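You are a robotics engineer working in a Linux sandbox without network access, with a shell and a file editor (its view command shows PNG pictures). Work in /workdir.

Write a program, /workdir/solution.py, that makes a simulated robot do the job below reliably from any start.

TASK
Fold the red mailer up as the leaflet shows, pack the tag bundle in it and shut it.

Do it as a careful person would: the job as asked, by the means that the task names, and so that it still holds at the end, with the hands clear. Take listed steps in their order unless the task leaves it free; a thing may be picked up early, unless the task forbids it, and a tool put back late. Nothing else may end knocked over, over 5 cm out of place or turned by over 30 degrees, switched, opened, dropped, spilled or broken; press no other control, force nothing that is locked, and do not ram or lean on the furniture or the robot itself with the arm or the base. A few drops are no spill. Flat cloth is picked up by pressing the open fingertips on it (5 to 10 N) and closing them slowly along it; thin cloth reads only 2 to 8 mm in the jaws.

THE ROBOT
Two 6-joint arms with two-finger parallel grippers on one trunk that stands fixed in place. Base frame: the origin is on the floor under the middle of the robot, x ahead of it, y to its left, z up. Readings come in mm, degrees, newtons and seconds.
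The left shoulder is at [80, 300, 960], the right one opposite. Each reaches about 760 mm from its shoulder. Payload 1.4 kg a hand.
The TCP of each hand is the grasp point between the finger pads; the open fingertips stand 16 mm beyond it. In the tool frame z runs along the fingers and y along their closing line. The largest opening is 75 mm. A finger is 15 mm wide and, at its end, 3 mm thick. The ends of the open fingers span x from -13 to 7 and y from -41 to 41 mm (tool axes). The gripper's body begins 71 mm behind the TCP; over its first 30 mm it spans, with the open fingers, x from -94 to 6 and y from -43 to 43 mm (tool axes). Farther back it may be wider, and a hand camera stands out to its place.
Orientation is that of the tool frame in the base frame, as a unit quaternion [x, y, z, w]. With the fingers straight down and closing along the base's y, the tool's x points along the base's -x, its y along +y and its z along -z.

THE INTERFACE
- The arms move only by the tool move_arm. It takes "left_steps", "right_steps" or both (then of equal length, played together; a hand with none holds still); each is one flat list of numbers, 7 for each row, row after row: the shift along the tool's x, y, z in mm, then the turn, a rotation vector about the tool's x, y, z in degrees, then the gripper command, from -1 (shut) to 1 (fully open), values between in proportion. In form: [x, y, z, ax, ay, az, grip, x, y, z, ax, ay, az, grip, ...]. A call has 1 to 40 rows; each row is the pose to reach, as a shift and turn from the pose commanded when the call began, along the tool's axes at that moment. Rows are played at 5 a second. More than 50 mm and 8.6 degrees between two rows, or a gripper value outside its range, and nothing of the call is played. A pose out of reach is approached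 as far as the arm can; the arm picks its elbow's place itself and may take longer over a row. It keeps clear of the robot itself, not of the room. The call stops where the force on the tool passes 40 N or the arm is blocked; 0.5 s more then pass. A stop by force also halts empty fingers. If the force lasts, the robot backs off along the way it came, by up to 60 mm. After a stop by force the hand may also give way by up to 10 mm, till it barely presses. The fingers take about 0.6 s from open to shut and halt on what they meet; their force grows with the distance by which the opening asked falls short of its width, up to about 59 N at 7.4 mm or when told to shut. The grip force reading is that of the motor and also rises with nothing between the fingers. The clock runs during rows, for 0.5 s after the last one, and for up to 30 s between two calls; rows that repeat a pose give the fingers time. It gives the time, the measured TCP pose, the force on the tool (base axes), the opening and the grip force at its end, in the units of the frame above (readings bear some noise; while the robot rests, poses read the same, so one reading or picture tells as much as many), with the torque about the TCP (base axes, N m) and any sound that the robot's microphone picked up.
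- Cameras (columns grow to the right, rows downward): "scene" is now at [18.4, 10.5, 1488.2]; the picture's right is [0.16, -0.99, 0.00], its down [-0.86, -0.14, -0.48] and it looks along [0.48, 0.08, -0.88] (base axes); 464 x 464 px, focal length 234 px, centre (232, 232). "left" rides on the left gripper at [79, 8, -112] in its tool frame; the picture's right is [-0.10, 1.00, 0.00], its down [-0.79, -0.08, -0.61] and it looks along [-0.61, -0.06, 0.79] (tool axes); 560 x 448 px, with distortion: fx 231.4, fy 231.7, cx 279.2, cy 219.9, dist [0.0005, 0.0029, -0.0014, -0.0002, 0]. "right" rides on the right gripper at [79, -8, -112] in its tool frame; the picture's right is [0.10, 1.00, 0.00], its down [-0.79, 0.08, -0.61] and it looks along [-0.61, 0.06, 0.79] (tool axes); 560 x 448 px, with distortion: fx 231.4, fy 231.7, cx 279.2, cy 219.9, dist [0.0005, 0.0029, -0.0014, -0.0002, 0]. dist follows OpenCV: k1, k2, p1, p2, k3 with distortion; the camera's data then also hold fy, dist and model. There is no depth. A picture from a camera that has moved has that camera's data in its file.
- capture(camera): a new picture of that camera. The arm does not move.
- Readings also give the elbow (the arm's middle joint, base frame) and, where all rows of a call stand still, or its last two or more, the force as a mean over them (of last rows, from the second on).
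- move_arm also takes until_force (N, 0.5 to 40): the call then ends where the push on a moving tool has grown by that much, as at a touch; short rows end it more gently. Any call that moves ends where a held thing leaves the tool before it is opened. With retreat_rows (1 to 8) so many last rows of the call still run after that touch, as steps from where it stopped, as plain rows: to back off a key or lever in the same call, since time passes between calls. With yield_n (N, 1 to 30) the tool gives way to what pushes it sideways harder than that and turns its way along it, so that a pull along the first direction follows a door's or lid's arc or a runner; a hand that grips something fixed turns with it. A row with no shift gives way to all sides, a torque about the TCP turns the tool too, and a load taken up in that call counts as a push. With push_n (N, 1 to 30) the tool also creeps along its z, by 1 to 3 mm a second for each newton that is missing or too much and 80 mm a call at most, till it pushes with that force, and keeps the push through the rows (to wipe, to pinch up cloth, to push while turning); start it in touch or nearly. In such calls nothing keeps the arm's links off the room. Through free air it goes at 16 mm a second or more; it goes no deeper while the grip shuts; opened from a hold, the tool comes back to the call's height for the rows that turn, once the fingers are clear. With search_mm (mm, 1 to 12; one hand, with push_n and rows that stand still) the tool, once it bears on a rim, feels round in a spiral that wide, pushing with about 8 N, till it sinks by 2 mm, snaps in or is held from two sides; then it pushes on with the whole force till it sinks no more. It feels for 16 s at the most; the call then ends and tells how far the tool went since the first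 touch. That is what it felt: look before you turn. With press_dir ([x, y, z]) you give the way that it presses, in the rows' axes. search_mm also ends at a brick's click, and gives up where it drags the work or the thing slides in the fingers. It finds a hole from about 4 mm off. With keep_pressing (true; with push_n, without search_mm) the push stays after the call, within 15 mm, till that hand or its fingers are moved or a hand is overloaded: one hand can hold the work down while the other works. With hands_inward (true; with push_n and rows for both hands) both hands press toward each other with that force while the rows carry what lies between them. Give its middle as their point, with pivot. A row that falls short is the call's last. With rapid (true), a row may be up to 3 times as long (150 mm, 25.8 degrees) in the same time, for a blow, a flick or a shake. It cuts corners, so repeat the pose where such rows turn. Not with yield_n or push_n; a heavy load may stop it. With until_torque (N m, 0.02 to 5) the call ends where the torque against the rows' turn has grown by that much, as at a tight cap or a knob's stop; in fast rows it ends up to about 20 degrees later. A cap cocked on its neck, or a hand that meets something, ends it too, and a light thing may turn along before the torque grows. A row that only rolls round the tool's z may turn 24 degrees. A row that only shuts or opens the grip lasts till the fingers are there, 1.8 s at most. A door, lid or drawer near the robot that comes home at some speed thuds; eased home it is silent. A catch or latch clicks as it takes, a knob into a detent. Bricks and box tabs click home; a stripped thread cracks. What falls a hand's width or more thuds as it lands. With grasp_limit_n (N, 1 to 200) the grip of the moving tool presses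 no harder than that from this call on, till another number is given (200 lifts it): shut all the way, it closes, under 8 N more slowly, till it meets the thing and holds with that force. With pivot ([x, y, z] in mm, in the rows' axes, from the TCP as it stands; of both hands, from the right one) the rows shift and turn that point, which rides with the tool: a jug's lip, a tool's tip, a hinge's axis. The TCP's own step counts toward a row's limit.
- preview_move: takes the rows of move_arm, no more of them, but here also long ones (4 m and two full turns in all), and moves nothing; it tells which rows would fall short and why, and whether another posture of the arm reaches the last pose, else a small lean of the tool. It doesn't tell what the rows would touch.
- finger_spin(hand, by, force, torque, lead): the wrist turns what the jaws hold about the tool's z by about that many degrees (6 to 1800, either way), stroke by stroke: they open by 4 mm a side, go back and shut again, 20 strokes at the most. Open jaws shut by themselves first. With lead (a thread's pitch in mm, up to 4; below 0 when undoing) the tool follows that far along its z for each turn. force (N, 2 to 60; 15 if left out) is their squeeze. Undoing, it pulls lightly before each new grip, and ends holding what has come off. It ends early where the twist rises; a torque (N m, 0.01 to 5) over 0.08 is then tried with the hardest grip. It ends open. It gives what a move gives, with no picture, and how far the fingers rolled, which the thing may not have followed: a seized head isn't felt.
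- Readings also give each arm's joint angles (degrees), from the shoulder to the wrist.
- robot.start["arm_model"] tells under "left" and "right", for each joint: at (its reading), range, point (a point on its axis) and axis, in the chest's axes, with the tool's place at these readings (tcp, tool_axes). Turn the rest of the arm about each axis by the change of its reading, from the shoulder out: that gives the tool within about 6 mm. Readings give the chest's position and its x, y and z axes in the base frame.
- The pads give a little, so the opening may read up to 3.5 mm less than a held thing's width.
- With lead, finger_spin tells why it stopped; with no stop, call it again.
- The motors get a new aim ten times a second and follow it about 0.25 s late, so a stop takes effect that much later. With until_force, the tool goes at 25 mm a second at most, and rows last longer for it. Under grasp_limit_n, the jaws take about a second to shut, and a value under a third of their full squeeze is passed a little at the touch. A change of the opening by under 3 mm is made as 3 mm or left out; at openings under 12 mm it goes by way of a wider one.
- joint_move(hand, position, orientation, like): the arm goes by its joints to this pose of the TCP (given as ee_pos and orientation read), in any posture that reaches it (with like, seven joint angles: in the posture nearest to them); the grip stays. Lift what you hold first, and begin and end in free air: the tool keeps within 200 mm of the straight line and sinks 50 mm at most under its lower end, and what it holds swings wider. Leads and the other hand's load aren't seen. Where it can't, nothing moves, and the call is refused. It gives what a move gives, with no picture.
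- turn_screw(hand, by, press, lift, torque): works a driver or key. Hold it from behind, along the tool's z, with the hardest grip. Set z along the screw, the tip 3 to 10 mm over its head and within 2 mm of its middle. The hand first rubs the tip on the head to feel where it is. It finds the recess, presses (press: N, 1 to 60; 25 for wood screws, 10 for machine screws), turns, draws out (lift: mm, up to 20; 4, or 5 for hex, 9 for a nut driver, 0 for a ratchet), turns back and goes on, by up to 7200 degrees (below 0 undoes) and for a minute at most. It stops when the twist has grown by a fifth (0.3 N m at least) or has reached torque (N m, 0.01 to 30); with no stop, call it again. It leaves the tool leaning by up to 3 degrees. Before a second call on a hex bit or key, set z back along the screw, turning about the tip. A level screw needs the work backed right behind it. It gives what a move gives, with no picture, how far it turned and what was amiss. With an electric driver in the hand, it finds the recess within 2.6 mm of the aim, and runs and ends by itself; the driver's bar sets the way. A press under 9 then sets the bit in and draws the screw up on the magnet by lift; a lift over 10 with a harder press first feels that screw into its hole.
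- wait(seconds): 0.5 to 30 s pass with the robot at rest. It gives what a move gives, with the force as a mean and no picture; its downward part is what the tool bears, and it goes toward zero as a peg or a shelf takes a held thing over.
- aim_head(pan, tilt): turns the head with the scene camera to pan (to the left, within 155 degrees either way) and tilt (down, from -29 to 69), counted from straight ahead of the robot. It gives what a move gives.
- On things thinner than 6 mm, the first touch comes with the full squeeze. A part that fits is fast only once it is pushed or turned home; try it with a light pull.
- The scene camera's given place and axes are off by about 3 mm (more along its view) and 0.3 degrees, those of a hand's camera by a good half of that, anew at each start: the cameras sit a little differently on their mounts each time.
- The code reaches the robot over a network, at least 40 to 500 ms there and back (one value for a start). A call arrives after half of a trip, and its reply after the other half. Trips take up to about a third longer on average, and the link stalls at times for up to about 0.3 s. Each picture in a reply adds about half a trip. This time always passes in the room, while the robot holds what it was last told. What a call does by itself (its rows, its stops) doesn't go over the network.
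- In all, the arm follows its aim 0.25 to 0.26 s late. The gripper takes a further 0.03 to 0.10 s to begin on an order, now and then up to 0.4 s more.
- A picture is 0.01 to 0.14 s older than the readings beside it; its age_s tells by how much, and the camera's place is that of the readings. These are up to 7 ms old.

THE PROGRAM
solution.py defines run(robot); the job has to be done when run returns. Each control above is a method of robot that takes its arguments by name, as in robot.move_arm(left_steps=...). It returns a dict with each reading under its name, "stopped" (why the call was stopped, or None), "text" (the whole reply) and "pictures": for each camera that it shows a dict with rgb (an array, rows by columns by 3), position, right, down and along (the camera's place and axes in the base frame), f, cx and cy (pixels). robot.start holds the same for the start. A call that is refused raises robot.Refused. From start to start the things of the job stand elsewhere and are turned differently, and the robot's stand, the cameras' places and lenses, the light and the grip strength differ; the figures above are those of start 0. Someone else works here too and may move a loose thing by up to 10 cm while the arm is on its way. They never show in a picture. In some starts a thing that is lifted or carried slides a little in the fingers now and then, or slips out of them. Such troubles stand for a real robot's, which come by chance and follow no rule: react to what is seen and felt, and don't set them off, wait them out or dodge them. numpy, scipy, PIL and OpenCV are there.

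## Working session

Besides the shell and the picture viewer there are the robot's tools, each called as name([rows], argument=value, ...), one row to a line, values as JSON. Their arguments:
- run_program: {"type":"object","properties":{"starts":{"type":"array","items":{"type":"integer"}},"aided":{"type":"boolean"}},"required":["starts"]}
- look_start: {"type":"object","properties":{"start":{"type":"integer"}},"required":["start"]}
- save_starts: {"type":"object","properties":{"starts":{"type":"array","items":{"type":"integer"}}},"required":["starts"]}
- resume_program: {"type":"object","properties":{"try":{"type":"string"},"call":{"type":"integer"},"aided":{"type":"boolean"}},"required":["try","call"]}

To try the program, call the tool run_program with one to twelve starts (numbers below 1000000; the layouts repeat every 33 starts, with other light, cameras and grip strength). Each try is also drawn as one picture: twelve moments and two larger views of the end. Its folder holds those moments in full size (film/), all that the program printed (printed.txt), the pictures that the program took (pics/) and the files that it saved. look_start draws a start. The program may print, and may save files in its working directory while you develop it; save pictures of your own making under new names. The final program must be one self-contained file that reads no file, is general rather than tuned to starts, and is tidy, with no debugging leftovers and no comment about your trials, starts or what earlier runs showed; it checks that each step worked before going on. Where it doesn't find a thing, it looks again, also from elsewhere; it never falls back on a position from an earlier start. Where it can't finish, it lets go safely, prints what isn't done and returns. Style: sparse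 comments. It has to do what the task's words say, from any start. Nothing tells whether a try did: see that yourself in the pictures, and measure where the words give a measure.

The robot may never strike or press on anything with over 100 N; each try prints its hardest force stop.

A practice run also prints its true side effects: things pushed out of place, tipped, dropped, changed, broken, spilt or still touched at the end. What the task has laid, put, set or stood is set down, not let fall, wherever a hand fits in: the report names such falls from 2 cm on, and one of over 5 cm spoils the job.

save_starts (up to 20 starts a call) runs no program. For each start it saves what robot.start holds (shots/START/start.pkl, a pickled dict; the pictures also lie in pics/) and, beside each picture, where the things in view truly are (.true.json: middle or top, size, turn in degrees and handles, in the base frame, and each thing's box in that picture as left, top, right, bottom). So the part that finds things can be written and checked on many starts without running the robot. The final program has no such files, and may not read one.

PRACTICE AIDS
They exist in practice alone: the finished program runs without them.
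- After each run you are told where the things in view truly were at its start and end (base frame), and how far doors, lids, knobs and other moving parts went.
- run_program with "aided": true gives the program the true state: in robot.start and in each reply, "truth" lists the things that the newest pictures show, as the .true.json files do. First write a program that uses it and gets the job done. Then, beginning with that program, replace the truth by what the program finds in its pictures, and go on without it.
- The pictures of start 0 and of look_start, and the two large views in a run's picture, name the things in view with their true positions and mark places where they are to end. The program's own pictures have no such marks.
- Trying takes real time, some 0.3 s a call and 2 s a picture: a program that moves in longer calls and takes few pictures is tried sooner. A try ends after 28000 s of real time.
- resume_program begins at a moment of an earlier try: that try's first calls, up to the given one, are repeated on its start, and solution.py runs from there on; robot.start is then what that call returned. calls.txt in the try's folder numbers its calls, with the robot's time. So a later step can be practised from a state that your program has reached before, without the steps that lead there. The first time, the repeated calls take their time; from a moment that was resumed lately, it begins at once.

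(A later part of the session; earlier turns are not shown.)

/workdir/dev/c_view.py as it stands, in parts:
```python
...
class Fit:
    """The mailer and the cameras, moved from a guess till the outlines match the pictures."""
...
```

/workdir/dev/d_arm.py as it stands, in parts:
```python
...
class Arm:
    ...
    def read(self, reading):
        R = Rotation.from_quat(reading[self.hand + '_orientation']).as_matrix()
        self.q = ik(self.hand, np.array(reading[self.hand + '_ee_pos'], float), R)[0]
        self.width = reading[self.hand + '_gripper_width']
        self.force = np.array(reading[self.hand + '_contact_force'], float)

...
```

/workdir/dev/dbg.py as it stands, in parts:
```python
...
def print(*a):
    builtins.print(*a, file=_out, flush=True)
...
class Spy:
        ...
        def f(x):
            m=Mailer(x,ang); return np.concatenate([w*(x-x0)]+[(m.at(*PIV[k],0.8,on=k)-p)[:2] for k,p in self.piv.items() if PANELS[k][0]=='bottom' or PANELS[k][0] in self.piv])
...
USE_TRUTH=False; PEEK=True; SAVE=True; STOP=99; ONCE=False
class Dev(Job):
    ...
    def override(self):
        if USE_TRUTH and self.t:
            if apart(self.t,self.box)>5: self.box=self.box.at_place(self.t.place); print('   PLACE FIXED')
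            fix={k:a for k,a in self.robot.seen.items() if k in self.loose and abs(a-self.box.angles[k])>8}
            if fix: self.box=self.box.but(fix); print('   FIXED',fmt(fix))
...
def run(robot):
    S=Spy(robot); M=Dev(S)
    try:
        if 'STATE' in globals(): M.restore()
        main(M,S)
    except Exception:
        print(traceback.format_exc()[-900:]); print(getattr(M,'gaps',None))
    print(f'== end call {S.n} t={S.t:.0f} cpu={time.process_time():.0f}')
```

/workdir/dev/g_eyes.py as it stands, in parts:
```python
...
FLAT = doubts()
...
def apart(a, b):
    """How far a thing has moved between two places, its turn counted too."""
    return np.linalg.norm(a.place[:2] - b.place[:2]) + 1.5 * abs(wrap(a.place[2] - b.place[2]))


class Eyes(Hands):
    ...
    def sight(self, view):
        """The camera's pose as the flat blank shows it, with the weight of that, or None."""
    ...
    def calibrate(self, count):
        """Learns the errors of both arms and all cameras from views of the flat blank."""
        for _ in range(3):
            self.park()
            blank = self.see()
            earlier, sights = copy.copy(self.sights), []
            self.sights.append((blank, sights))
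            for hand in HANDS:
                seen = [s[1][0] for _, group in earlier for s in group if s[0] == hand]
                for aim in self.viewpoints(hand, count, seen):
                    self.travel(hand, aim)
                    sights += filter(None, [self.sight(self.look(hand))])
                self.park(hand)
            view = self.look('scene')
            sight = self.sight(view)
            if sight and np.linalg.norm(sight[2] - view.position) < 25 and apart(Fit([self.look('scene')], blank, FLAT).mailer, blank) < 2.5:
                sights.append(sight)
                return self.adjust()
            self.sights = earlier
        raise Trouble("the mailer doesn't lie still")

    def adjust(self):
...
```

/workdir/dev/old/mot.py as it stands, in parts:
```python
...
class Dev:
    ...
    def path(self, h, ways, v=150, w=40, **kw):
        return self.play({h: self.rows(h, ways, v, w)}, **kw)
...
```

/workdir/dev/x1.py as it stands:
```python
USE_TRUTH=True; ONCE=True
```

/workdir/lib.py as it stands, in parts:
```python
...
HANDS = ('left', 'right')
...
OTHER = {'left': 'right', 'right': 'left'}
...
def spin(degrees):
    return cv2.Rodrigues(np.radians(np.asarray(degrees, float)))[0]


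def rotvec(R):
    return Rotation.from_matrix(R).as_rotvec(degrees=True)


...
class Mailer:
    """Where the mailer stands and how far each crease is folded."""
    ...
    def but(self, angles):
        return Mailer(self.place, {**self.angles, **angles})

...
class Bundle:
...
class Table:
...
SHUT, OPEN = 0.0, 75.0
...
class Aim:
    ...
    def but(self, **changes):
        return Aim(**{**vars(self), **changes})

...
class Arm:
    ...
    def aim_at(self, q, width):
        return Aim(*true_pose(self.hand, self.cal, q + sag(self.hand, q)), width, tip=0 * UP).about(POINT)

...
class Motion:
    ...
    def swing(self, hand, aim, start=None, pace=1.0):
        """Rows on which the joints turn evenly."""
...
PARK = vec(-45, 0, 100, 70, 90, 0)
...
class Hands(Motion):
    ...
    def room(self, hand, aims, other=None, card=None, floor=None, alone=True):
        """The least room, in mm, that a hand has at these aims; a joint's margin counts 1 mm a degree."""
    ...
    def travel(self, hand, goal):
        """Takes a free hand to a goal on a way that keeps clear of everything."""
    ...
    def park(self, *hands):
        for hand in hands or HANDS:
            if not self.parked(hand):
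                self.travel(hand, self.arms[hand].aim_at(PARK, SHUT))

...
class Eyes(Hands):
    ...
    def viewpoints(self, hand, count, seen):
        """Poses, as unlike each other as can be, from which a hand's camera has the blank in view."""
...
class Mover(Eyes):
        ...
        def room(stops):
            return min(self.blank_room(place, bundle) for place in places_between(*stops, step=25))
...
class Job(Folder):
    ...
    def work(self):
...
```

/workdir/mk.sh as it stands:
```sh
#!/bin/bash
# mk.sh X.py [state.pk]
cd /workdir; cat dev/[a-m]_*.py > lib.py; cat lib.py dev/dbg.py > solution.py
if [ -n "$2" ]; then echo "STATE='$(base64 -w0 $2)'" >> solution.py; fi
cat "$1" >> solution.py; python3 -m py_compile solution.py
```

```bash
cd /workdir && python3 - <<'E'
import pickle
T=pickle.load(open('dev/tables.pk','rb')); L=pickle.load(open('dev/layouts.pk','rb'))
print(type(T)); 
for i in range(33): print(i,L[i]['m'],L[i]['b'],T[i])
E
```

```text
<class 'dict'>
0 (353.0, 194.0, -73.0) (480.0, -62.0, -123.0) (np.float64(221.75904977396448), np.float64(-170.55199595990737), np.float64(481.44800404009266), array([ 577.75904977, -138.55199596]))
1 (489.0, 232.0, -101.0) (594.0, -22.0, -15.0) (np.float64(371.42121575645336), np.float64(-167.24820628358736), np.float64(350.75179371641264), array([781.42121576, -45.24820628]))
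2 (465.0, 103.0, 27.0) (714.0, -44.0, 168.0) (np.float64(317.8427222646813), np.float64(-118.57792125542089), np.float64(443.4220787445791), array([711.84272226,  31.42207874]))
3 (401.0, 114.0, -94.0) (529.0, -128.0, 156.0) (np.float64(268.8275963776061), np.float64(-218.96868142529917), np.float64(459.03131857470083), array([676.82759638, -74.96868143]))
4 (420.0, 75.0, 64.0) (427.0, -107.0, -152.0) (np.float64(219.6552255750707), np.float64(-269.8768880748418), np.float64(406.1231119251582), array([595.65522558, -91.87688807]))
5 (536.0, 289.0, 25.0) (541.0, 38.0, 135.0) (np.float64(370.4588541326142), np.float64(-119.01517469239127), np.float64(428.98482530760873), array([790.45885413,   6.98482531]))
6 (513.0, 269.0, 49.0) (513.0, 0.0, -33.0) (np.float64(270.2036640405701), np.float64(-167.5754729204703), np.float64(296.4245270795297), array([664.20366404, -89.57547292]))
7 (412.0, -82.0, -98.0) (615.0, -256.0, 4.0) (np.float64(317.11924085986095), np.float64(-318.02963858641453), np.float64(235.9703614135855), array([ 707.11924086, -138.02963859]))
8 (459.0, 138.0, -127.0) (562.0, -96.0, 175.0) (np.float64(318.61673153868816), np.float64(-268.930538397492), np.float64(315.069461602508), array([ 720.61673154, -222.9305384 ]))
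9 (395.0, 89.0, -124.0) (511.0, -142.0, -107.0) (np.float64(268.20010338544296), np.float64(-269.61694662286504), np.float64(296.38305337713496), array([ 682.20010339, -199.61694662]))
10 (424.0, 51.0, -104.0) (559.0, -182.0, 149.0) (np.float64(317.6878855222666), np.float64(-328.4829845288256), np.float64(359.5170154711744), array([ 715.68788552, -134.48298453]))
11 (410.0, -9.0, -77.0) (531.0, -178.0, 91.0) (np.float64(271.0262163135689), np.float64(-270.4853498418947), np.float64(379.5146501581053), array([649.02621631, -80.48534984]))
12 (384.0, 73.0, -112.0) (504.0, -100.0, 5.0) (np.float64(270.1675796554649), np.float64(-220.44766083660522), np.float64(459.5523391633948), array([684.16757966, -26.44766084]))
13 (482.0, 44.0, -93.0) (500.0, -129.0, -62.0) (np.float64(319.5142485645159), np.float64(-221.1198224192165), np.float64(432.8801775807835), array([709.51424856,   6.88017758]))
14 (459.0, 168.0, -108.0) (534.0, -122.0, 154.0) (np.float64(318.89129692935586), np.float64(-220.66491860588133), np.float64(441.3350813941187), array([ 706.89129693, -160.66491861]))
15 (483.0, 110.0, 21.0) (452.0, -50.0, -160.0) (np.float64(318.63965317358975), np.float64(-220.3154370554438), np.float64(461.6845629445562), array([738.63965317, -80.31543706]))
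16 (486.0, 150.0, 4.0) (503.0, -116.0, 162.0) (np.float64(268.6268551004258), np.float64(-85.2106294663235), np.float64(396.7893705336765), array([682.6268551 , -69.21062947]))
17 (478.0, 256.0, 179.0) (576.0, -62.0, -14.0) (np.float64(319.2637432856836), np.float64(-113.86170979145595), np.float64(450.13829020854405), array([707.26374329, -21.86170979]))
18 (477.0, 133.0, -86.0) (647.0, -98.0, 128.0) (np.float64(369.2402203492855), np.float64(-218.19912951970858), np.float64(457.80087048029145), array([ 777.24022035, -152.19912952]))
19 (458.0, 193.0, -116.0) (717.0, -10.0, 155.0) (np.float64(320.07454036400173), np.float64(-118.78234918421481), np.float64(409.2176508157852), array([704.07454036,  85.21765082]))
20 (564.0, 176.0, 66.0) (598.0, -95.0, 145.0) (np.float64(417.253363471821), np.float64(-218.22168562072778), np.float64(375.7783143792722), array([ 807.25336347, -108.22168562]))
21 (466.0, 245.0, -125.0) (604.0, -105.0, -56.0) (np.float64(319.34077626830396), np.float64(-216.65618322475115), np.float64(459.34381677524885), array([685.34077627, -16.65618322]))
22 (501.0, 202.0, -86.0) (656.0, 15.0, -73.0) (np.float64(371.50327137697207), np.float64(-119.49101848615263), np.float64(206.50898151384737), array([737.50327138,  20.50898151]))
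23 (500.0, 230.0, -139.0) (678.0, -84.0, 133.0) (np.float64(369.55105446839286), np.float64(-168.0822484137457), np.float64(295.9177515862543), array([747.55105447,  -4.08224841]))
24 (335.0, 23.0, -57.0) (492.0, -140.0, -151.0) (np.float64(220.5805200343038), np.float64(-271.84473155261503), np.float64(416.15526844738497), array([ 618.58052003, -153.84473155]))
25 (528.0, 80.0, 56.0) (631.0, -77.0, -162.0) (np.float64(266.7490897811524), np.float64(-166.52738220336195), np.float64(501.472617796638), array([648.74908978,  39.4726178 ]))
26 (477.0, 16.0, 71.0) (614.0, -168.0, -17.0) (np.float64(322.09644238747825), np.float64(-295.5539789073999), np.float64(410.4460210926001), array([ 744.09644239, -127.55397891]))
27 (359.0, 238.0, -46.0) (430.0, -114.0, 21.0) (np.float64(219.27666707786017), np.float64(-219.80816123417824), np.float64(456.1918387658218), array([603.27666708, 114.19183877]))
28 (471.0, 118.0, -132.0) (630.0, -123.0, -115.0) (np.float64(320.39342514661047), np.float64(-334.1969972209461), np.float64(291.8030027790539), array([694.39342515, -54.19699722]))
29 (463.0, 235.0, 177.0) (509.0, -85.0, 156.0) (np.float64(271.55680635125475), np.float64(-169.59649967492277), np.float64(468.40350032507723), array([ 631.55680635, -139.59649967]))
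30 (498.0, 155.0, -83.0) (572.0, -93.0, 93.0) (np.float64(419.3965661083336), np.float64(-217.39527866122526), np.float64(378.60472133877477), array([789.39656611, -93.39527866]))
31 (425.0, 91.0, -78.0) (543.0, -61.0, 91.0) (np.float64(269.0172072595585), np.float64(-170.10332226101116), np.float64(453.89667773898884), array([675.01720726,  -4.10332226]))
32 (454.0, 115.0, 7.0) (408.0, -133.0, -107.0) (np.float64(269.0393762352548), np.float64(-217.56060261618848), np.float64(460.4393973838115), array([687.03937624, -97.56060262]))
```

```bash
cd /workdir && cat > dev/dry.py <<'E'
import sys,pickle,time,traceback,builtins; sys.path.insert(0,'/workdir')
import lib
from lib import *
np.set_printoptions(precision=0, suppress=True, linewidth=200)
T=pickle.load(open('/workdir/dev/tables.pk','rb')); L=pickle.load(open('/workdir/dev/layouts.pk','rb'))
GN='margin links h1 h2 bodyH bodyL floor card leaflet'.split()
class Fake:
    Refused=KeyError
    def __init__(s,i):
        s.start=pickle.load(open(f'/workdir/shots/{i}/start.pkl','rb')); s.r={k:v for k,v in s.start.items() if k!='pictures'}; s.r['text']='heard: click'; s.n=0; s.rows=0
    def move_arm(s,**kw):
        s.n+=1
        for h in HANDS:
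            if h+'_steps' in kw:
                rows=np.array(kw[h+'_steps']).reshape(-1,7); s.rows+=len(rows); prev=np.zeros(7)
                for r in rows:
                    if np.linalg.norm(r[:3]-prev[:3])>50 or np.linalg.norm(rotvec(spin(prev[3:6]).T@spin(r[3:6])))>8.6: raise KeyError(f'row too long {r-prev}')
                    prev=r
                R=Rotation.from_quat(s.r[h+'_orientation']).as_matrix(); s.r[h+'_ee_pos']=np.array(s.r[h+'_ee_pos'])+R@r[:3]; s.r[h+'_orientation']=Rotation.from_matrix(R@spin(r[3:6])).as_quat(); s.r[h+'_gripper_width']=(r[6]+1)*37.5
        return s.r
    def wait(s,**kw): return s.r
    def joint_move(s,**kw): return s.r
class Dry(Job):
    def __getattr__(s,n):
        if n in('peek','bundled','override'): return lambda *a:None
        raise AttributeError(n)
    def troubled(s): raise
    def skipped(s,k,name): s.name=name; return k>s.stop
    def see(s,*g,place=None):
        if g: s.box=s.box.but(g[0])
        return s.box
    def look(s,c): return None
    def find_bundle(s): return s.bundle
    def check_hold(s): pass
    def survey(s):
        s.play({h:s.swing(h,a.aim_at(PARK,SHUT)) for h,a in s.arms.items()})
        t=T[s.i]; s.box=Mailer(L[s.i]['m']); s.bundle=Bundle(L[s.i]['b']); r=round((t[1]+20)/50)*50-20; s.table=Table(t[0],r,r+680,t[3])
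    def calibrate(s,n):
        s.park()
        for h in HANDS:
            v=s.viewpoints(h,n,[]); s.log.append(f'v{len(v)}')
            for a in v: s.travel(h,a)
            s.park(h)
    def drag(s,rows,f): s.log.append(f'drag{len(rows)}:{len(list(rows.values())[0])}'); super().drag(rows,f)
    def carry_bundle(s,goal,box=None):
        ok=super().carry_bundle(goal,box)
        if ok: s.log.append(f'carry{goal.place}')
        return ok
    def play(s,rows,**o):
        for i in range(max(map(len,rows.values()))):
            now={h:rows[h][min(i,len(rows[h])-1)] if h in rows else s.arms[h].aim for h in HANDS}
            if i%2==0 and s.table or s.table and i==max(map(len,rows.values()))-1:
                for h in rows:
                    s.room(h,[now[h]],now[OTHER[h]]); who=next(f.name for f in traceback.extract_stack()[::-1] if f.name not in('play','go','together','travel','park','let_go'))
                    for n,g in zip(GN,s.gaps):
                        if g<(4 if n in('margin','links','bodyH','bodyL') else 2): k=(s.name[:9],who,h[0],n); s.low[k]=min(s.low.get(k,99),g)
        super().play(rows,**o)
def one(i,stop=99):
    M=Dry(Fake(i)); M.i=i; M.log=[]; M.low={}; M.stop=stop; t=time.time()
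    lib.search_bundle=lambda *a,**k:M.bundle; lib.print=lambda *a:M.log.append(' '.join(map(str,a))[:40])
    try: M.work()
    except Exception as e:
        M.log.append(f'FAIL {M.name} {e!r} '+'<'.join(f'{f.name}' for f in traceback.extract_tb(e.__traceback__)[::-1][:6])+str(M.gaps))
    builtins.print(i,f'xe={T[i][0]:.0f}',' '.join(M.log),f'calls={M.robot.n} rows={M.robot.rows} cpu={time.time()-t:.0f}',''.join(f'\n      {" ".join(k)} {v:.0f}' for k,v in M.low.items()),flush=True)
if __name__=='__main__':
    stop=int(sys.argv[1])
    for i in map(int,sys.argv[2:]): one(i,stop)
E
(OMP_NUM_THREADS=1 python3 dev/dry.py 99 11 0 > v/d1.txt 2>&1 &) ; OMP_NUM_THREADS=1 python3 dev/dry.py 99 20 2 > v/d2.txt 2>&1; sleep 5; cut -c1-260 v/d1.txt v/d2.txt
```

```text
11 xe=271 v3 v3 drag2:30 drag2:4 v5 v5 carry[412.  75. -90.] The mailer is packed and shut. calls=186 rows=2232 cpu=7 
0 xe=222 v3 v3 carry[ 532. -105.   90.] drag2:25 drag2:5 v5 v5 Trouble: no room for the hands FAIL front wall Trouble('no room for the hands') choose<hold<front_wall<attempt<attempt<work[ 17.  -4. -16. -13.  91. 160.  24. -15. 138.] calls=66 rows=899 cpu=3 
20 xe=417 v3 v3 carry[ 627. -155.   55.] drag2:10 drag2:3 drag2:15 drag2:5 v5 v5 Trouble: the left arm doesn't reach FAIL back wall Trouble("the left arm doesn't reach") play<play<drag_by_lid<back_wall<attempt<attempt[-31. 523. 243. 496. 354. 250. 186.  99. 27
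      back wall drag_by_lid l margin -31
2 xe=318 v3 v3 drag2:16 drag2:5 v5 v5 Trouble: no room for the hands FAIL packing the tag bundle Trouble('no room for the hands') choose<drag_bundle<pack<attempt<attempt<work[ 20. 499. 222. 362.  32.  25.  23. -18.  57.] calls=137 rows=1587 cpu=5 
```

run_program(starts=[11], aided=true)

```text
start 11: the program ran to its end; ended at 123 s after 54 calls; force stops 0; side effects: none; picture: runs/071_start11/film.png
truly, at the start (base frame, mm): red mailer middle [410.0, -9.0, 741.0], turned -77.0 degrees; tag bundle middle [531.0, -178.0, 751.0], turned 91.0 degrees; red mailer inside top [414.0, -8.0, 742.0], turned -77.0 degrees; red mailer left front ear middle [323.0, 72.0, 741.0], turned to -0.0 degrees (shut 90.0, open 0.0); red mailer left wall top middle [382.0, 118.0, 741.0], turned to -0.0 degrees (shut 90.0, open 0.0); red mailer left outer wall middle [388.0, 93.0, 741.0], turned to -0.0 degrees (shut 90.0, open 0.0); red mailer left inner wall middle [376.0, 143.0, 741.0], turned to 0.0 degrees (shut 90.0, open 0.0); red mailer front wall middle [343.0, -24.0, 741.0], turned to 0.0 degrees (shut 90.0, open 0.0); red mailer left back ear middle [455.0, 101.0, 741.0], turned to 0.0 degrees (shut 90.0, open 0.0); red mailer back wall middle [478.0, 6.0, 741.0], turned to -0.0 degrees (shut 90.0, open 0.0); red mailer left lid wing middle [527.0, 109.0, 741.0], turned to 0.0 degrees (shut 90.0, open 0.0); red mailer right front ear middle [365.0, -119.0, 741.0], turned to -0.0 degrees (shut 90.0, open 0.0); red mailer lid middle [545.0, 21.0, 741.0], turned to -0.0 degrees (shut 90.0, open 0.0); red mailer right outer wall middle [433.0, -111.0, 741.0], turned to -0.0 degrees (shut 90.0, open 0.0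); red mailer right back ear middle [498.0, -90.0, 741.0], turned to 0.0 degrees (shut 90.0, open 0.0); red mailer right wall top middle [439.0, -136.0, 741.0], turned to -0.0 degrees (shut 90.0, open 0.0)
truly, at the end (base frame, mm): red mailer middle [410.0, -9.0, 741.0], turned -77.0 degrees; tag bundle middle [531.0, -178.0, 751.0], turned 91.0 degrees; red mailer inside top [414.0, -8.0, 742.0], turned -77.0 degrees; red mailer left inner wall middle [376.0, 143.0, 741.0], turned to 0.0 degrees (shut 90.0, open 0.0)
truly, parts that move: red mailer left front ear turns from 90 (shut) to 0 (open) degrees: -0 at the start, -0 to -0 on the way, -0 at the end; red mailer left wall top turns from 90 (shut) to 0 (open) degrees: -0 at the start, -0 to -0 on the way, -0 at the end; red mailer left outer wall turns from 90 (shut) to 0 (open) degrees: -0 at the start, -0 to -0 on the way, -0 at the end; red mailer left inner wall turns from 90 (shut) to 0 (open) degrees: 0 at the start, 0 to 0 on the way, 0 at the end; red mailer front wall turns from 90 (shut) to 0 (open) degrees: 0 at the start, 0 to 0 on the way, 0 at the end; red mailer left back ear turns from 90 (shut) to 0 (open) degrees: 0 at the start, 0 to 0 on the way, 0 at the end; red mailer back wall turns from 90 (shut) to 0 (open) degrees: -0 at the start, -0 to -0 on the way, -0 at the end; red mailer left lid wing turns from 90 (shut) to 0 (open) degrees: 0 at the start, 0 to 0 on the way, 0 at the end
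```

```bash
cd /workdir && ./o | cut -c1-190
```

```text
runs/071_start11
== 0 finding the things call 0 t=0 cpu=0
 3 stock [408.7  -3.4 -77.4] [-1.3  5.6 -0.4] table 270 -262 414 [646. -78.]
   3 bundle [ 529.  -171.    91.5] 0.87 [-2.   7.   0.5] ([531.0, -178.0, 751.0], 0)
 4 calibrate s [408.  -3. -77.] e[-1.5  5.8 -0.5] 0.98/316 
   PLACE FIXED
 21 calibrate s [408.  -4. -77.] e[-1.5  5.4 -0.5] 0.98/316 
   PLACE FIXED
 38 calibrate s [408.  -4. -77.] e[-1.5  5.4 -0.5] 0.98/316 
   PLACE FIXED
Trouble: the mailer doesn't lie still
    54 calibrate:1020 < prepare:1710 < attempt:1752 [ 17.9 469.7 400.1 335.3  85.5 123.3  88.2  67.8 247. ]
olution.py", line 1752, in attempt
    action()
    ~~~~~~^^
  File "solution.py", line 1710, in prepare
    self.calibrate(3)
    ~~~~~~~~~~~~~~^^^
  File "solution.py", line 1020, in calibrate
    raise Trouble("the mailer doesn't lie still")
<run_path>.Trouble: the mailer doesn't lie still

During handling of the above exception, another exception occurred:

Traceback (most recent call last):
  File "solution.py", line 1883, in run
    main(M,S)
    ~~~~^^^^^
  File "solution.py", line 1878, in main
    def main(M,S): M.work()
                   ~~~~~~^^
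  File "solution.py", line 1768, in work
    if not self.attempt(*step):
           ~~~~~~~~~~~~^^^^^^^
  File "solution.py", line 1755, in attempt
    self.troubled()  #D
    ~~~~~~~~~~~~~^^
  File "solution.py", line 1865, in troubled
    if ONCE: raise RuntimeError('stop')
             ^^^^^^^^^^^^^^^^^^^^^^^^^^
RuntimeError: stop

[ 17.9 469.7 400.1 335.3  85.5 123.3  88.2  67.8 247. ]
== end call 54 t=123 cpu=6
```

```bash
cd /workdir && python3 - <<'E'
def sub(path,a,b,cnt=1):
    s=open(path).read(); assert a in s,(path,a); open(path,'w').write(s.replace(a,b,cnt))
sub('dev/dbg.py',"if USE_TRUTH and self.t:","if USE_TRUTH and self.t and self.ready:")
sub('dev/g_eyes.py',"""            sight = self.sight(view)
            if sight and np.linalg.norm(sight[2] - view.position) < 25 and apart(Fit([self.look('scene')], blank, FLAT).mailer, blank) < 2.5:
                sights.append(sight)
                return self.adjust()""","""            if apart(Fit([view], blank, FLAT).mailer, blank) < 2.5:
                sights += filter(None, [self.sight(view)])
                return self.adjust()""")
sub('dev/dbg.py',"print(traceback.format_exc()[-900:]); print(getattr(M,'gaps',None))","print('' if ONCE and 'RuntimeError: stop' in traceback.format_exc() else traceback.format_exc()[-900:])")
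E
cat > dev/sub.py <<'E'
def sub(path,a,b,cnt=1):
    path='/workdir/dev/'+path; s=open(path).read(); assert a in s,(path,a); open(path,'w').write(s.replace(a,b,cnt))
E
./mk.sh dev/x1.py; (OMP_NUM_THREADS=1 python3 dev/dry.py 99 $(seq 0 32) > v/d1.txt 2>&1 &)
```

```text
(no output)
```

run_program(starts=[11], aided=true)

```text
start 11: the program ran to its end; ended at 229 s after 122 calls; force stops 0; side effects: none; picture: runs/072_start11/film.png
truly, at the start (base frame, mm): red mailer middle [410.0, -9.0, 741.0], turned -77.0 degrees; tag bundle middle [531.0, -178.0, 751.0], turned 91.0 degrees; red mailer inside top [414.0, -8.0, 742.0], turned -77.0 degrees; red mailer left front ear middle [323.0, 72.0, 741.0], turned to -0.0 degrees (shut 90.0, open 0.0); red mailer left wall top middle [382.0, 118.0, 741.0], turned to -0.0 degrees (shut 90.0, open 0.0); red mailer left outer wall middle [388.0, 93.0, 741.0], turned to -0.0 degrees (shut 90.0, open 0.0); red mailer left inner wall middle [376.0, 143.0, 741.0], turned to 0.0 degrees (shut 90.0, open 0.0); red mailer front wall middle [343.0, -24.0, 741.0], turned to 0.0 degrees (shut 90.0, open 0.0); red mailer left back ear middle [455.0, 101.0, 741.0], turned to 0.0 degrees (shut 90.0, open 0.0); red mailer back wall middle [478.0, 6.0, 741.0], turned to -0.0 degrees (shut 90.0, open 0.0); red mailer left lid wing middle [527.0, 109.0, 741.0], turned to 0.0 degrees (shut 90.0, open 0.0); red mailer right front ear middle [365.0, -119.0, 741.0], turned to -0.0 degrees (shut 90.0, open 0.0); red mailer lid middle [545.0, 21.0, 741.0], turned to -0.0 degrees (shut 90.0, open 0.0); red mailer right outer wall middle [433.0, -111.0, 741.0], turned to -0.0 degrees (shut 90.0, open 0.0);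 red mailer right back ear middle [498.0, -90.0, 741.0], turned to 0.0 degrees (shut 90.0, open 0.0); red mailer right wall top middle [439.0, -136.0, 741.0], turned to -0.0 degrees (shut 90.0, open 0.0)
truly, at the end (base frame, mm): red mailer middle [311.0, 97.0, 741.0], turned -89.0 degrees; tag bundle middle [531.0, -178.0, 751.0], turned 91.0 degrees; red mailer inside top [315.0, 97.0, 742.0], turned -89.0 degrees; red mailer left inner wall middle [310.0, 252.0, 741.0], turned to -0.0 degrees (shut 90.0, open 0.0); red mailer left outer wall middle [311.0, 201.0, 741.0], turned to 0.2 degrees (shut 90.0, open 0.0); red mailer left front ear middle [243.0, 194.0, 742.0], turned to 0.1 degrees (shut 90.0, open 0.0); red mailer left lid wing middle [417.0, 187.0, 806.0], turned to 0.1 degrees (shut 90.0, open 0.0); red mailer left back ear middle [375.0, 195.0, 752.0], turned to 0.1 degrees (shut 90.0, open 0.0); red mailer tuck flap middle [446.0, 98.0, 864.0], turned to -4.5 degrees (shut 90.0, open 0.0)
truly, parts that move: red mailer left front ear turns from 90 (shut) to 0 (open) degrees: -0 at the start, -0 to 0.1 on the way, 0.1 at the end; red mailer left wall top turns from 90 (shut) to 0 (open) degrees: -0 at the start, -0 to -0 on the way, -0 at the end; red mailer left outer wall turns from 90 (shut) to 0 (open) degrees: -0 at the start, -0 to 0.4 on the way, 0.2 at the end; red mailer left inner wall turns from 90 (shut) to 0 (open) degrees: 0 at the start, 0 to 0 on the way, -0 at the end; red mailer front wall turns from 90 (shut) to 0 (open) degrees: 0 at the start, 0 to 1.5 on the way, 1.3 at the end; red mailer left back ear turns from 90 (shut) to 0 (open) degrees: 0 at the start, 0 to 0.1 on the way, 0.1 at the end; red mailer back wall turns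 from 90 (shut) to 0 (open) degrees: -0 at the start, -0 to 64.9 on the way, 29.7 at the end; red mailer left lid wing turns from 90 (shut) to 0 (open) degrees: 0 at the start, 0 to 0.1 on the way, 0.1 at the end
```

```bash
cd /workdir && ./o | cut -c1-190
```

```text
runs/072_start11
== 0 finding the things call 0 t=0 cpu=0
 3 stock [408.7  -3.4 -77.4] [-1.3  5.6 -0.4] table 270 -262 414 [646. -78.]
   3 bundle [ 529.  -171.    91.5] 0.87 [-2.   7.   0.5] ([531.0, -178.0, 751.0], 0)
 4 calibrate s [408.  -3. -77.] e[-1.5  5.8 -0.5] 0.98/316 
   sights  l1.00/210/8 l1.00/177/5 l0.99/190/11 r1.00/227/6 r1.00/153/10 r0.98/189/9 s0.98/314/4 cost 12.9 n 82 shift [-0.9 -2.3  0.2]
 20 stock [407.5  -5.6 -77.2] [-2.5  3.4 -0.2] table 268 -266 410 [644. -80.]
   20 bundle [ 528.  -173.    91.5] 0.87 [-3.   5.   0.5] ([531.0, -178.0, 751.0], 0)
 25 bring_blank slr [408.  -5. -77.] e[-2.5  3.9  0. ] 0.97/536 
 31 bring_blank slr [373. 129. -12.] e[-4.3  4.3  1. ] 0.61/323 
 36 bring_blank slr [375. 129. -12.] e[-2.   4.4  0. ] 0.94/476 
 42 bring_blank slr [386. 117.  -1.] e[-2.9  5.7  0.1] 0.95/449 
 45 calibrate s [386. 116.  -1.] e[-3.3  4.6  0. ] 0.95/310 
   sights  l0.83/203/2 l0.93/210/1 l0.95/182/2 l1.00/203/1 l0.86/217/1 r0.90/179/2 r0.98/283/2 r0.98/289/1 r0.97/266/2 r0.97/211/1 s0.94/308/4 cost 42.6 n 148 shift [-1.2 -0.9  0.1  0.1  0.8
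 69 stock [385.7 117.1  -1. ] [-3.2  5.4  0.1] table 266 -264 412 [644. -78.]
   69 bundle [ 527.  -172.    91.5] 0.87 [-4.   6.   0.5] ([531.0, -178.0, 751.0], 0)
== 1 back wall call 69 t=130 cpu=9
 72 hold sr [386. 116.  -1.] e[-3.2  4.7  0.1] 0.96/467 back=-0 lid=0
   PLACE FIXED
 76 back_wall sr [384. 119.  -1.] e[-4.5  7.3  0.2] 0.96/395 back=2 lid=-2
   PLACE FIXED
 87 lift_lid slr [385. 118.  -1.] e[-4.3  5.9  0.1] 0.94/474 back=1 lid=11
   PLACE FIXED
 94 lift_lid slr [385. 118.  -1.] e[-4.1  6.1  0.1] 0.94/478 back=1 lid=8
   PLACE FIXED
 101 lift_lid slr [385. 118.  -1.] e[-3.7  6.2 -0. ] 0.80/378 back=26 lid=72
   PLACE FIXED
 111 drag_by_lid sl [307. 100. -90.] e[-2.3  4.9 -0.2] 0.76/278 back=44/37 lid=29/41 tilt5
   PLACE FIXED
   FIXED lid=41
 115 hold slr [306. 100. -90.] e[-2.7  5.2 -0.4] 0.74/394 back=33 lid=47/41 tilt5
   PLACE FIXED
 122 attempt s [308. 101. -89.] e[-2.9  4.4  0.1] 0.94/302 back=32? lid=32?
   PLACE FIXED
Trouble: no room for the hands
    122 choose:866 < hold:1341 < back_wall:1426 < attempt:1751 [ 22.5 -42.4 -29.7 -15.1  69.8 141.8  24.4 -22.3 228. ]

== end call 122 t=229 cpu=12
```

View /workdir/runs/072_start11/film.png

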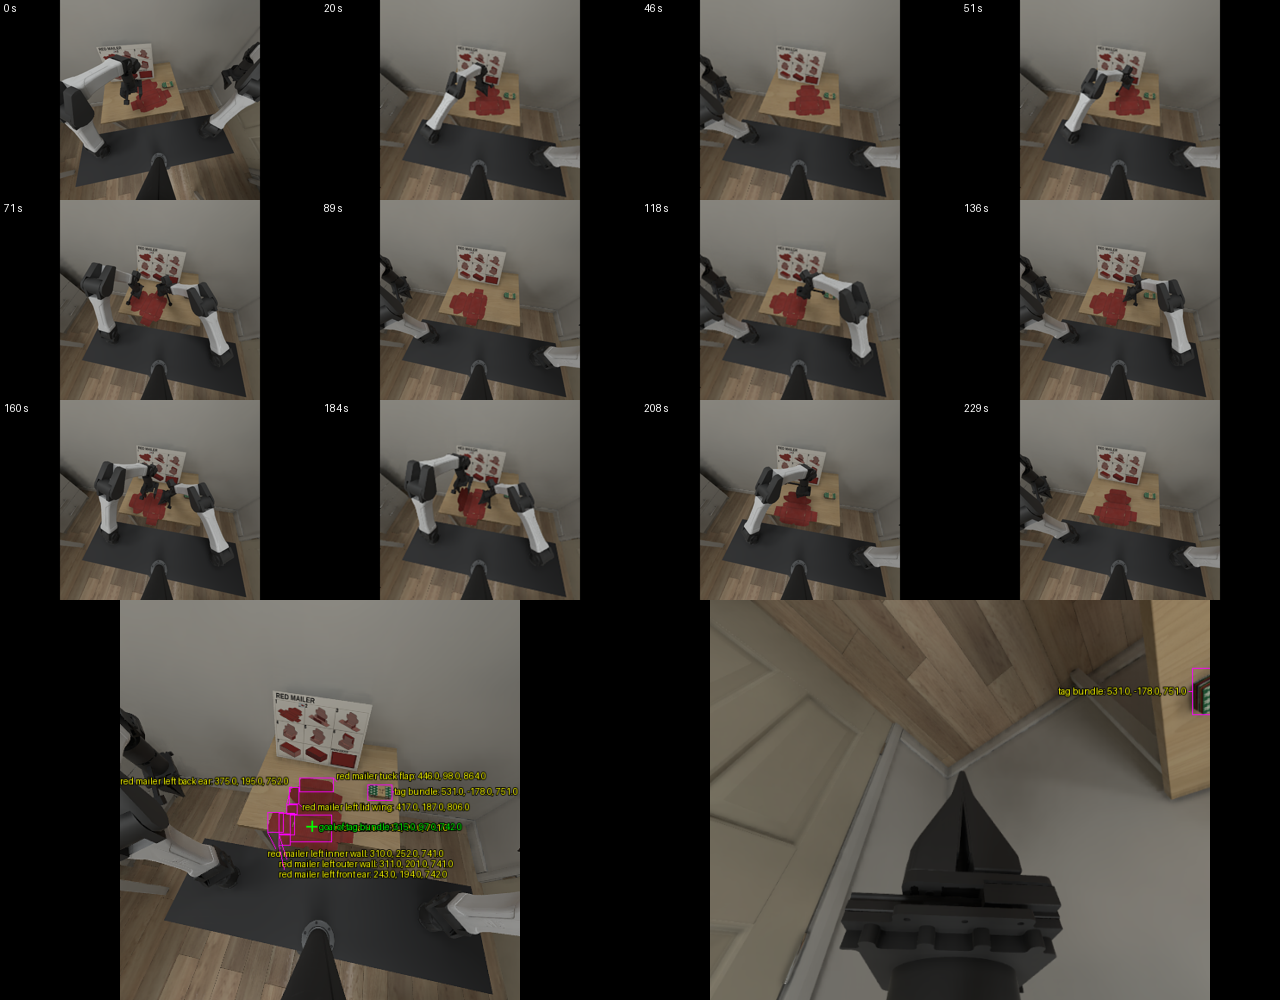

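```bash
cd /workdir && cut -c1-230 v/d1.txt | sed 's/The mailer is packed and shut./OK/; s/v3 v3 //; s/v5 v5 //'; ls runs/072_start11/pics | tail -24 | grep png | tr '\n' ' '
```

```text
0 xe=222 carry[ 532. -105.   90.] drag2:25 drag2:5 Trouble: no room for the hands FAIL front wall Trouble('no room for the hands') choose<hold<front_wall<attempt<attempt<work[ 17.  -4. -16. -13.  91. 160.  24. -15. 138
1 xe=371 carry[ 581. -128.    0.] drag2:35 drag2:5 Trouble: the left arm doesn't reach FAIL back wall Trouble("the left arm doesn't reach") play<play<drag_by_lid<back_wall<attempt<attempt[-11. 507. 229. 463. 309. 248. 
      back wall drag_by_lid l margin -11
2 xe=318 drag2:16 drag2:5 Trouble: no room for the hands FAIL packing the tag bundle Trouble('no room for the hands') choose<drag_bundle<pack<attempt<attempt<work[ 20. 499. 222. 362.  32.  25.  23. -18.  57.] calls=137
3 xe=269 carry[ 554. -130.   90.] drag2:24 drag2:4 carry[412.  75. -90.] OK calls=193 rows=2275 cpu=8 
4 xe=220 carry[ 555. -205.   90.] drag2:21 drag2:5 Trouble: no room for the hands FAIL front wall Trouble('no room for the hands') choose<hold<front_wall<attempt<attempt<work[ 17.  -4. -16. -13.  89. 158.  24. -15. 157
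5 xe=370 drag1:14 drag2:3 drag1:18 drag2:8 drag2:4 Trouble: the left arm doesn't reach FAIL back wall Trouble("the left arm doesn't reach") play<play<drag_by_lid<back_wall<attempt<attempt[-11. 507. 229. 462. 308. 248. 
      back wall drag_by_lid l margin -11
6 xe=270 carry[ 555. -128.    0.] drag2:23 drag2:8 carry[412.  75. -90.] OK calls=193 rows=2254 cpu=8 
7 xe=317 drag2:39 drag2:5 carry[412.  75. -90.] OK calls=187 rows=2255 cpu=8 
8 xe=319 drag2:36 drag2:5 carry[412.  75. -90.] OK calls=187 rows=2219 cpu=9 
9 xe=268 Trouble: the right arm doesn't reach FAIL finding the things Trouble("the right arm doesn't reach") play<play<carry_bundle<carry_bundle<<genexpr><clear_bundle[ 17. 623. 471. 560. 340. 259.  97.  99. 120.] calls=12 r
      finding t carry_bundle r margin -0
10 xe=318 drag2:31 drag2:5 carry[412.  75. -90.] OK calls=186 rows=2229 cpu=9 
11 xe=271 drag2:30 drag2:4 carry[412.  75. -90.] OK calls=186 rows=2232 cpu=8 
12 xe=270 carry[ 555. -155.   90.] drag2:29 drag2:4 carry[412.  75. -90.] OK calls=193 rows=2271 cpu=8 
13 xe=320 carry[ 580. -155.   55.] drag2:32 drag2:5 carry[412.  75. -90.] OK calls=193 rows=2288 cpu=8 
14 xe=319 carry[ 554. -130.   90.] drag2:33 drag2:5 carry[412.  75. -90.] OK calls=193 rows=2283 cpu=8 
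15 xe=319 carry[ 554. -130.   90.] drag2:16 drag2:4 carry[412.  75. -90.] OK calls=193 rows=2239 cpu=8 
16 xe=269 carry[504. -28.  55.] carry[504. -28.  55.] carry[504. -28.  55.] drag2:13 Trouble: 'row too long [-73.  12.   6.   FAIL finding the things Trouble("'row too long [-73.  12.   6.  -5. -14.   2.   0.]'") play<play<d
17 xe=319 carry[604. -78.  25.] drag2:13 drag1:13 drag2:5 drag2:5 drag2:22 drag2:19 drag2:4 carry[412.  75. -90.] OK calls=221 rows=2724 cpu=9 
      packing t carry_bundle r margin 3
18 xe=369 drag2:26 drag2:5 Trouble: the left arm doesn't reach FAIL back wall Trouble("the left arm doesn't reach") play<play<drag_by_lid<back_wall<attempt<attempt[-11. 506. 229. 462. 307. 248. 186.  99. 288.] calls=51
      back wall drag_by_lid l margin -11
19 xe=320 drag2:36 drag2:5 Trouble: no room for the hands FAIL packing the tag bundle Trouble('no room for the hands') choose<drag_bundle<pack<attempt<attempt<work[ 14. 494. 220. 358.   4.  -2.  21. -28.  63.] calls=13
20 xe=417 carry[ 627. -155.   55.] drag2:10 drag2:3 drag2:15 drag2:5 Trouble: the left arm doesn't reach FAIL back wall Trouble("the left arm doesn't reach") play<play<drag_by_lid<back_wall<attempt<attempt[-31. 523. 24
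      back wall drag_by_lid l margin -31
21 xe=319 drag2:7 drag2:24 drag2:22 drag2:5 drag1:20 carry[412.  75. -90.] OK calls=201 rows=2409 cpu=8 
22 xe=372 drag1:10 drag1:2 drag1:2 drag2:31 drag2:5 drag1:2 drag1:2 drag1:2 Trouble: the left arm doesn't reach FAIL back wall Trouble("the left arm doesn't reach") play<play<drag_by_lid<back_wall<attempt<attempt[-11. 
      back wall drag_by_lid l margin -11
23 xe=370 drag2:32 drag2:12 drag2:5 Trouble: the left arm doesn't reach FAIL back wall Trouble("the left arm doesn't reach") play<play<drag_by_lid<back_wall<attempt<attempt[-11. 507. 229. 462. 307. 248. 186.  99. 258.]
      back wall drag_by_lid l margin -11
24 xe=221 carry[ 481. -228.    0.] drag2:23 drag2:5 Trouble: no room for the hands FAIL front wall Trouble('no room for the hands') choose<hold<front_wall<attempt<attempt<work[ 17.  -4. -16. -13.  90. 159.  24. -15. 18
25 xe=267 drag2:27 drag2:5 Trouble: no room for the hands FAIL packing the tag bundle Trouble('no room for the hands') choose<drag_bundle<pack<attempt<attempt<work[ 32. 483. 215. 368.  76.  92.  58. -14.  90.] calls=13
26 xe=322 drag2:29 drag2:5 carry[412.  75. -90.] OK calls=186 rows=2208 cpu=8 
      back wall drag_by_lid l margin 4
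27 xe=219 carry[ 554. -130.   90.] drag2:23 drag2:5 Trouble: no room for the hands FAIL front wall Trouble('no room for the hands') choose<hold<front_wall<attempt<attempt<work[ 17.  -4. -16. -13.  89. 157.  24. -15. 16
28 xe=320 drag2:22 drag2:19 drag2:18 drag2:4 drag1:22 carry[412.  75. -90.] OK calls=203 rows=2484 cpu=9 
29 xe=272 carry[ 532. -105.   90.] drag2:20 drag2:24 drag2:9 drag2:5 carry[412.  75. -90.] OK calls=204 rows=2431 cpu=9 
30 xe=419 drag1:7 drag2:25 drag2:5 Trouble: the left arm doesn't reach FAIL back wall Trouble("the left arm doesn't reach") play<play<drag_by_lid<back_wall<attempt<attempt[-32. 524. 243. 497. 356. 250. 186.  99. 250.] 
      back wall drag_by_lid l margin -32
31 xe=269 carry[ 579. -105.   25.] drag2:23 drag2:5 carry[412.  75. -90.] OK calls=193 rows=2280 cpu=8 
32 xe=269 carry[ 554. -130.   90.] drag2:10 carry[412.  75. -90.] OK calls=188 rows=2170 cpu=8 
110_scene.png 111_left.png 112_right.png 118_scene.png 119_left.png 120_right.png 131_scene.png 132_left.png 134_scene.png 135_left.png 136_right.png 144_scene.png 
```

```bash
cd /workdir && python3 sheet.py 072 118_scene 119_left 120_right 131_scene 132_left 136_right -c 3 -s 0.8; sed -n 98,112p runs/072_start11/calls.txt | cut -c1-150
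```

```text
98 185.8 s move_arm
99 185.9 s capture
100 186.0 s capture
101 186.1 s capture
102 190.0 s move_arm
103 191.8 s move_arm
104 193.4 s move_arm
105 195.6 s move_arm
106 196.4 s move_arm
107 198.6 s move_arm
108 202.9 s move_arm
109 208.3 s move_arm
110 208.4 s capture
111 208.6 s capture
112 212.4 s move_arm
```

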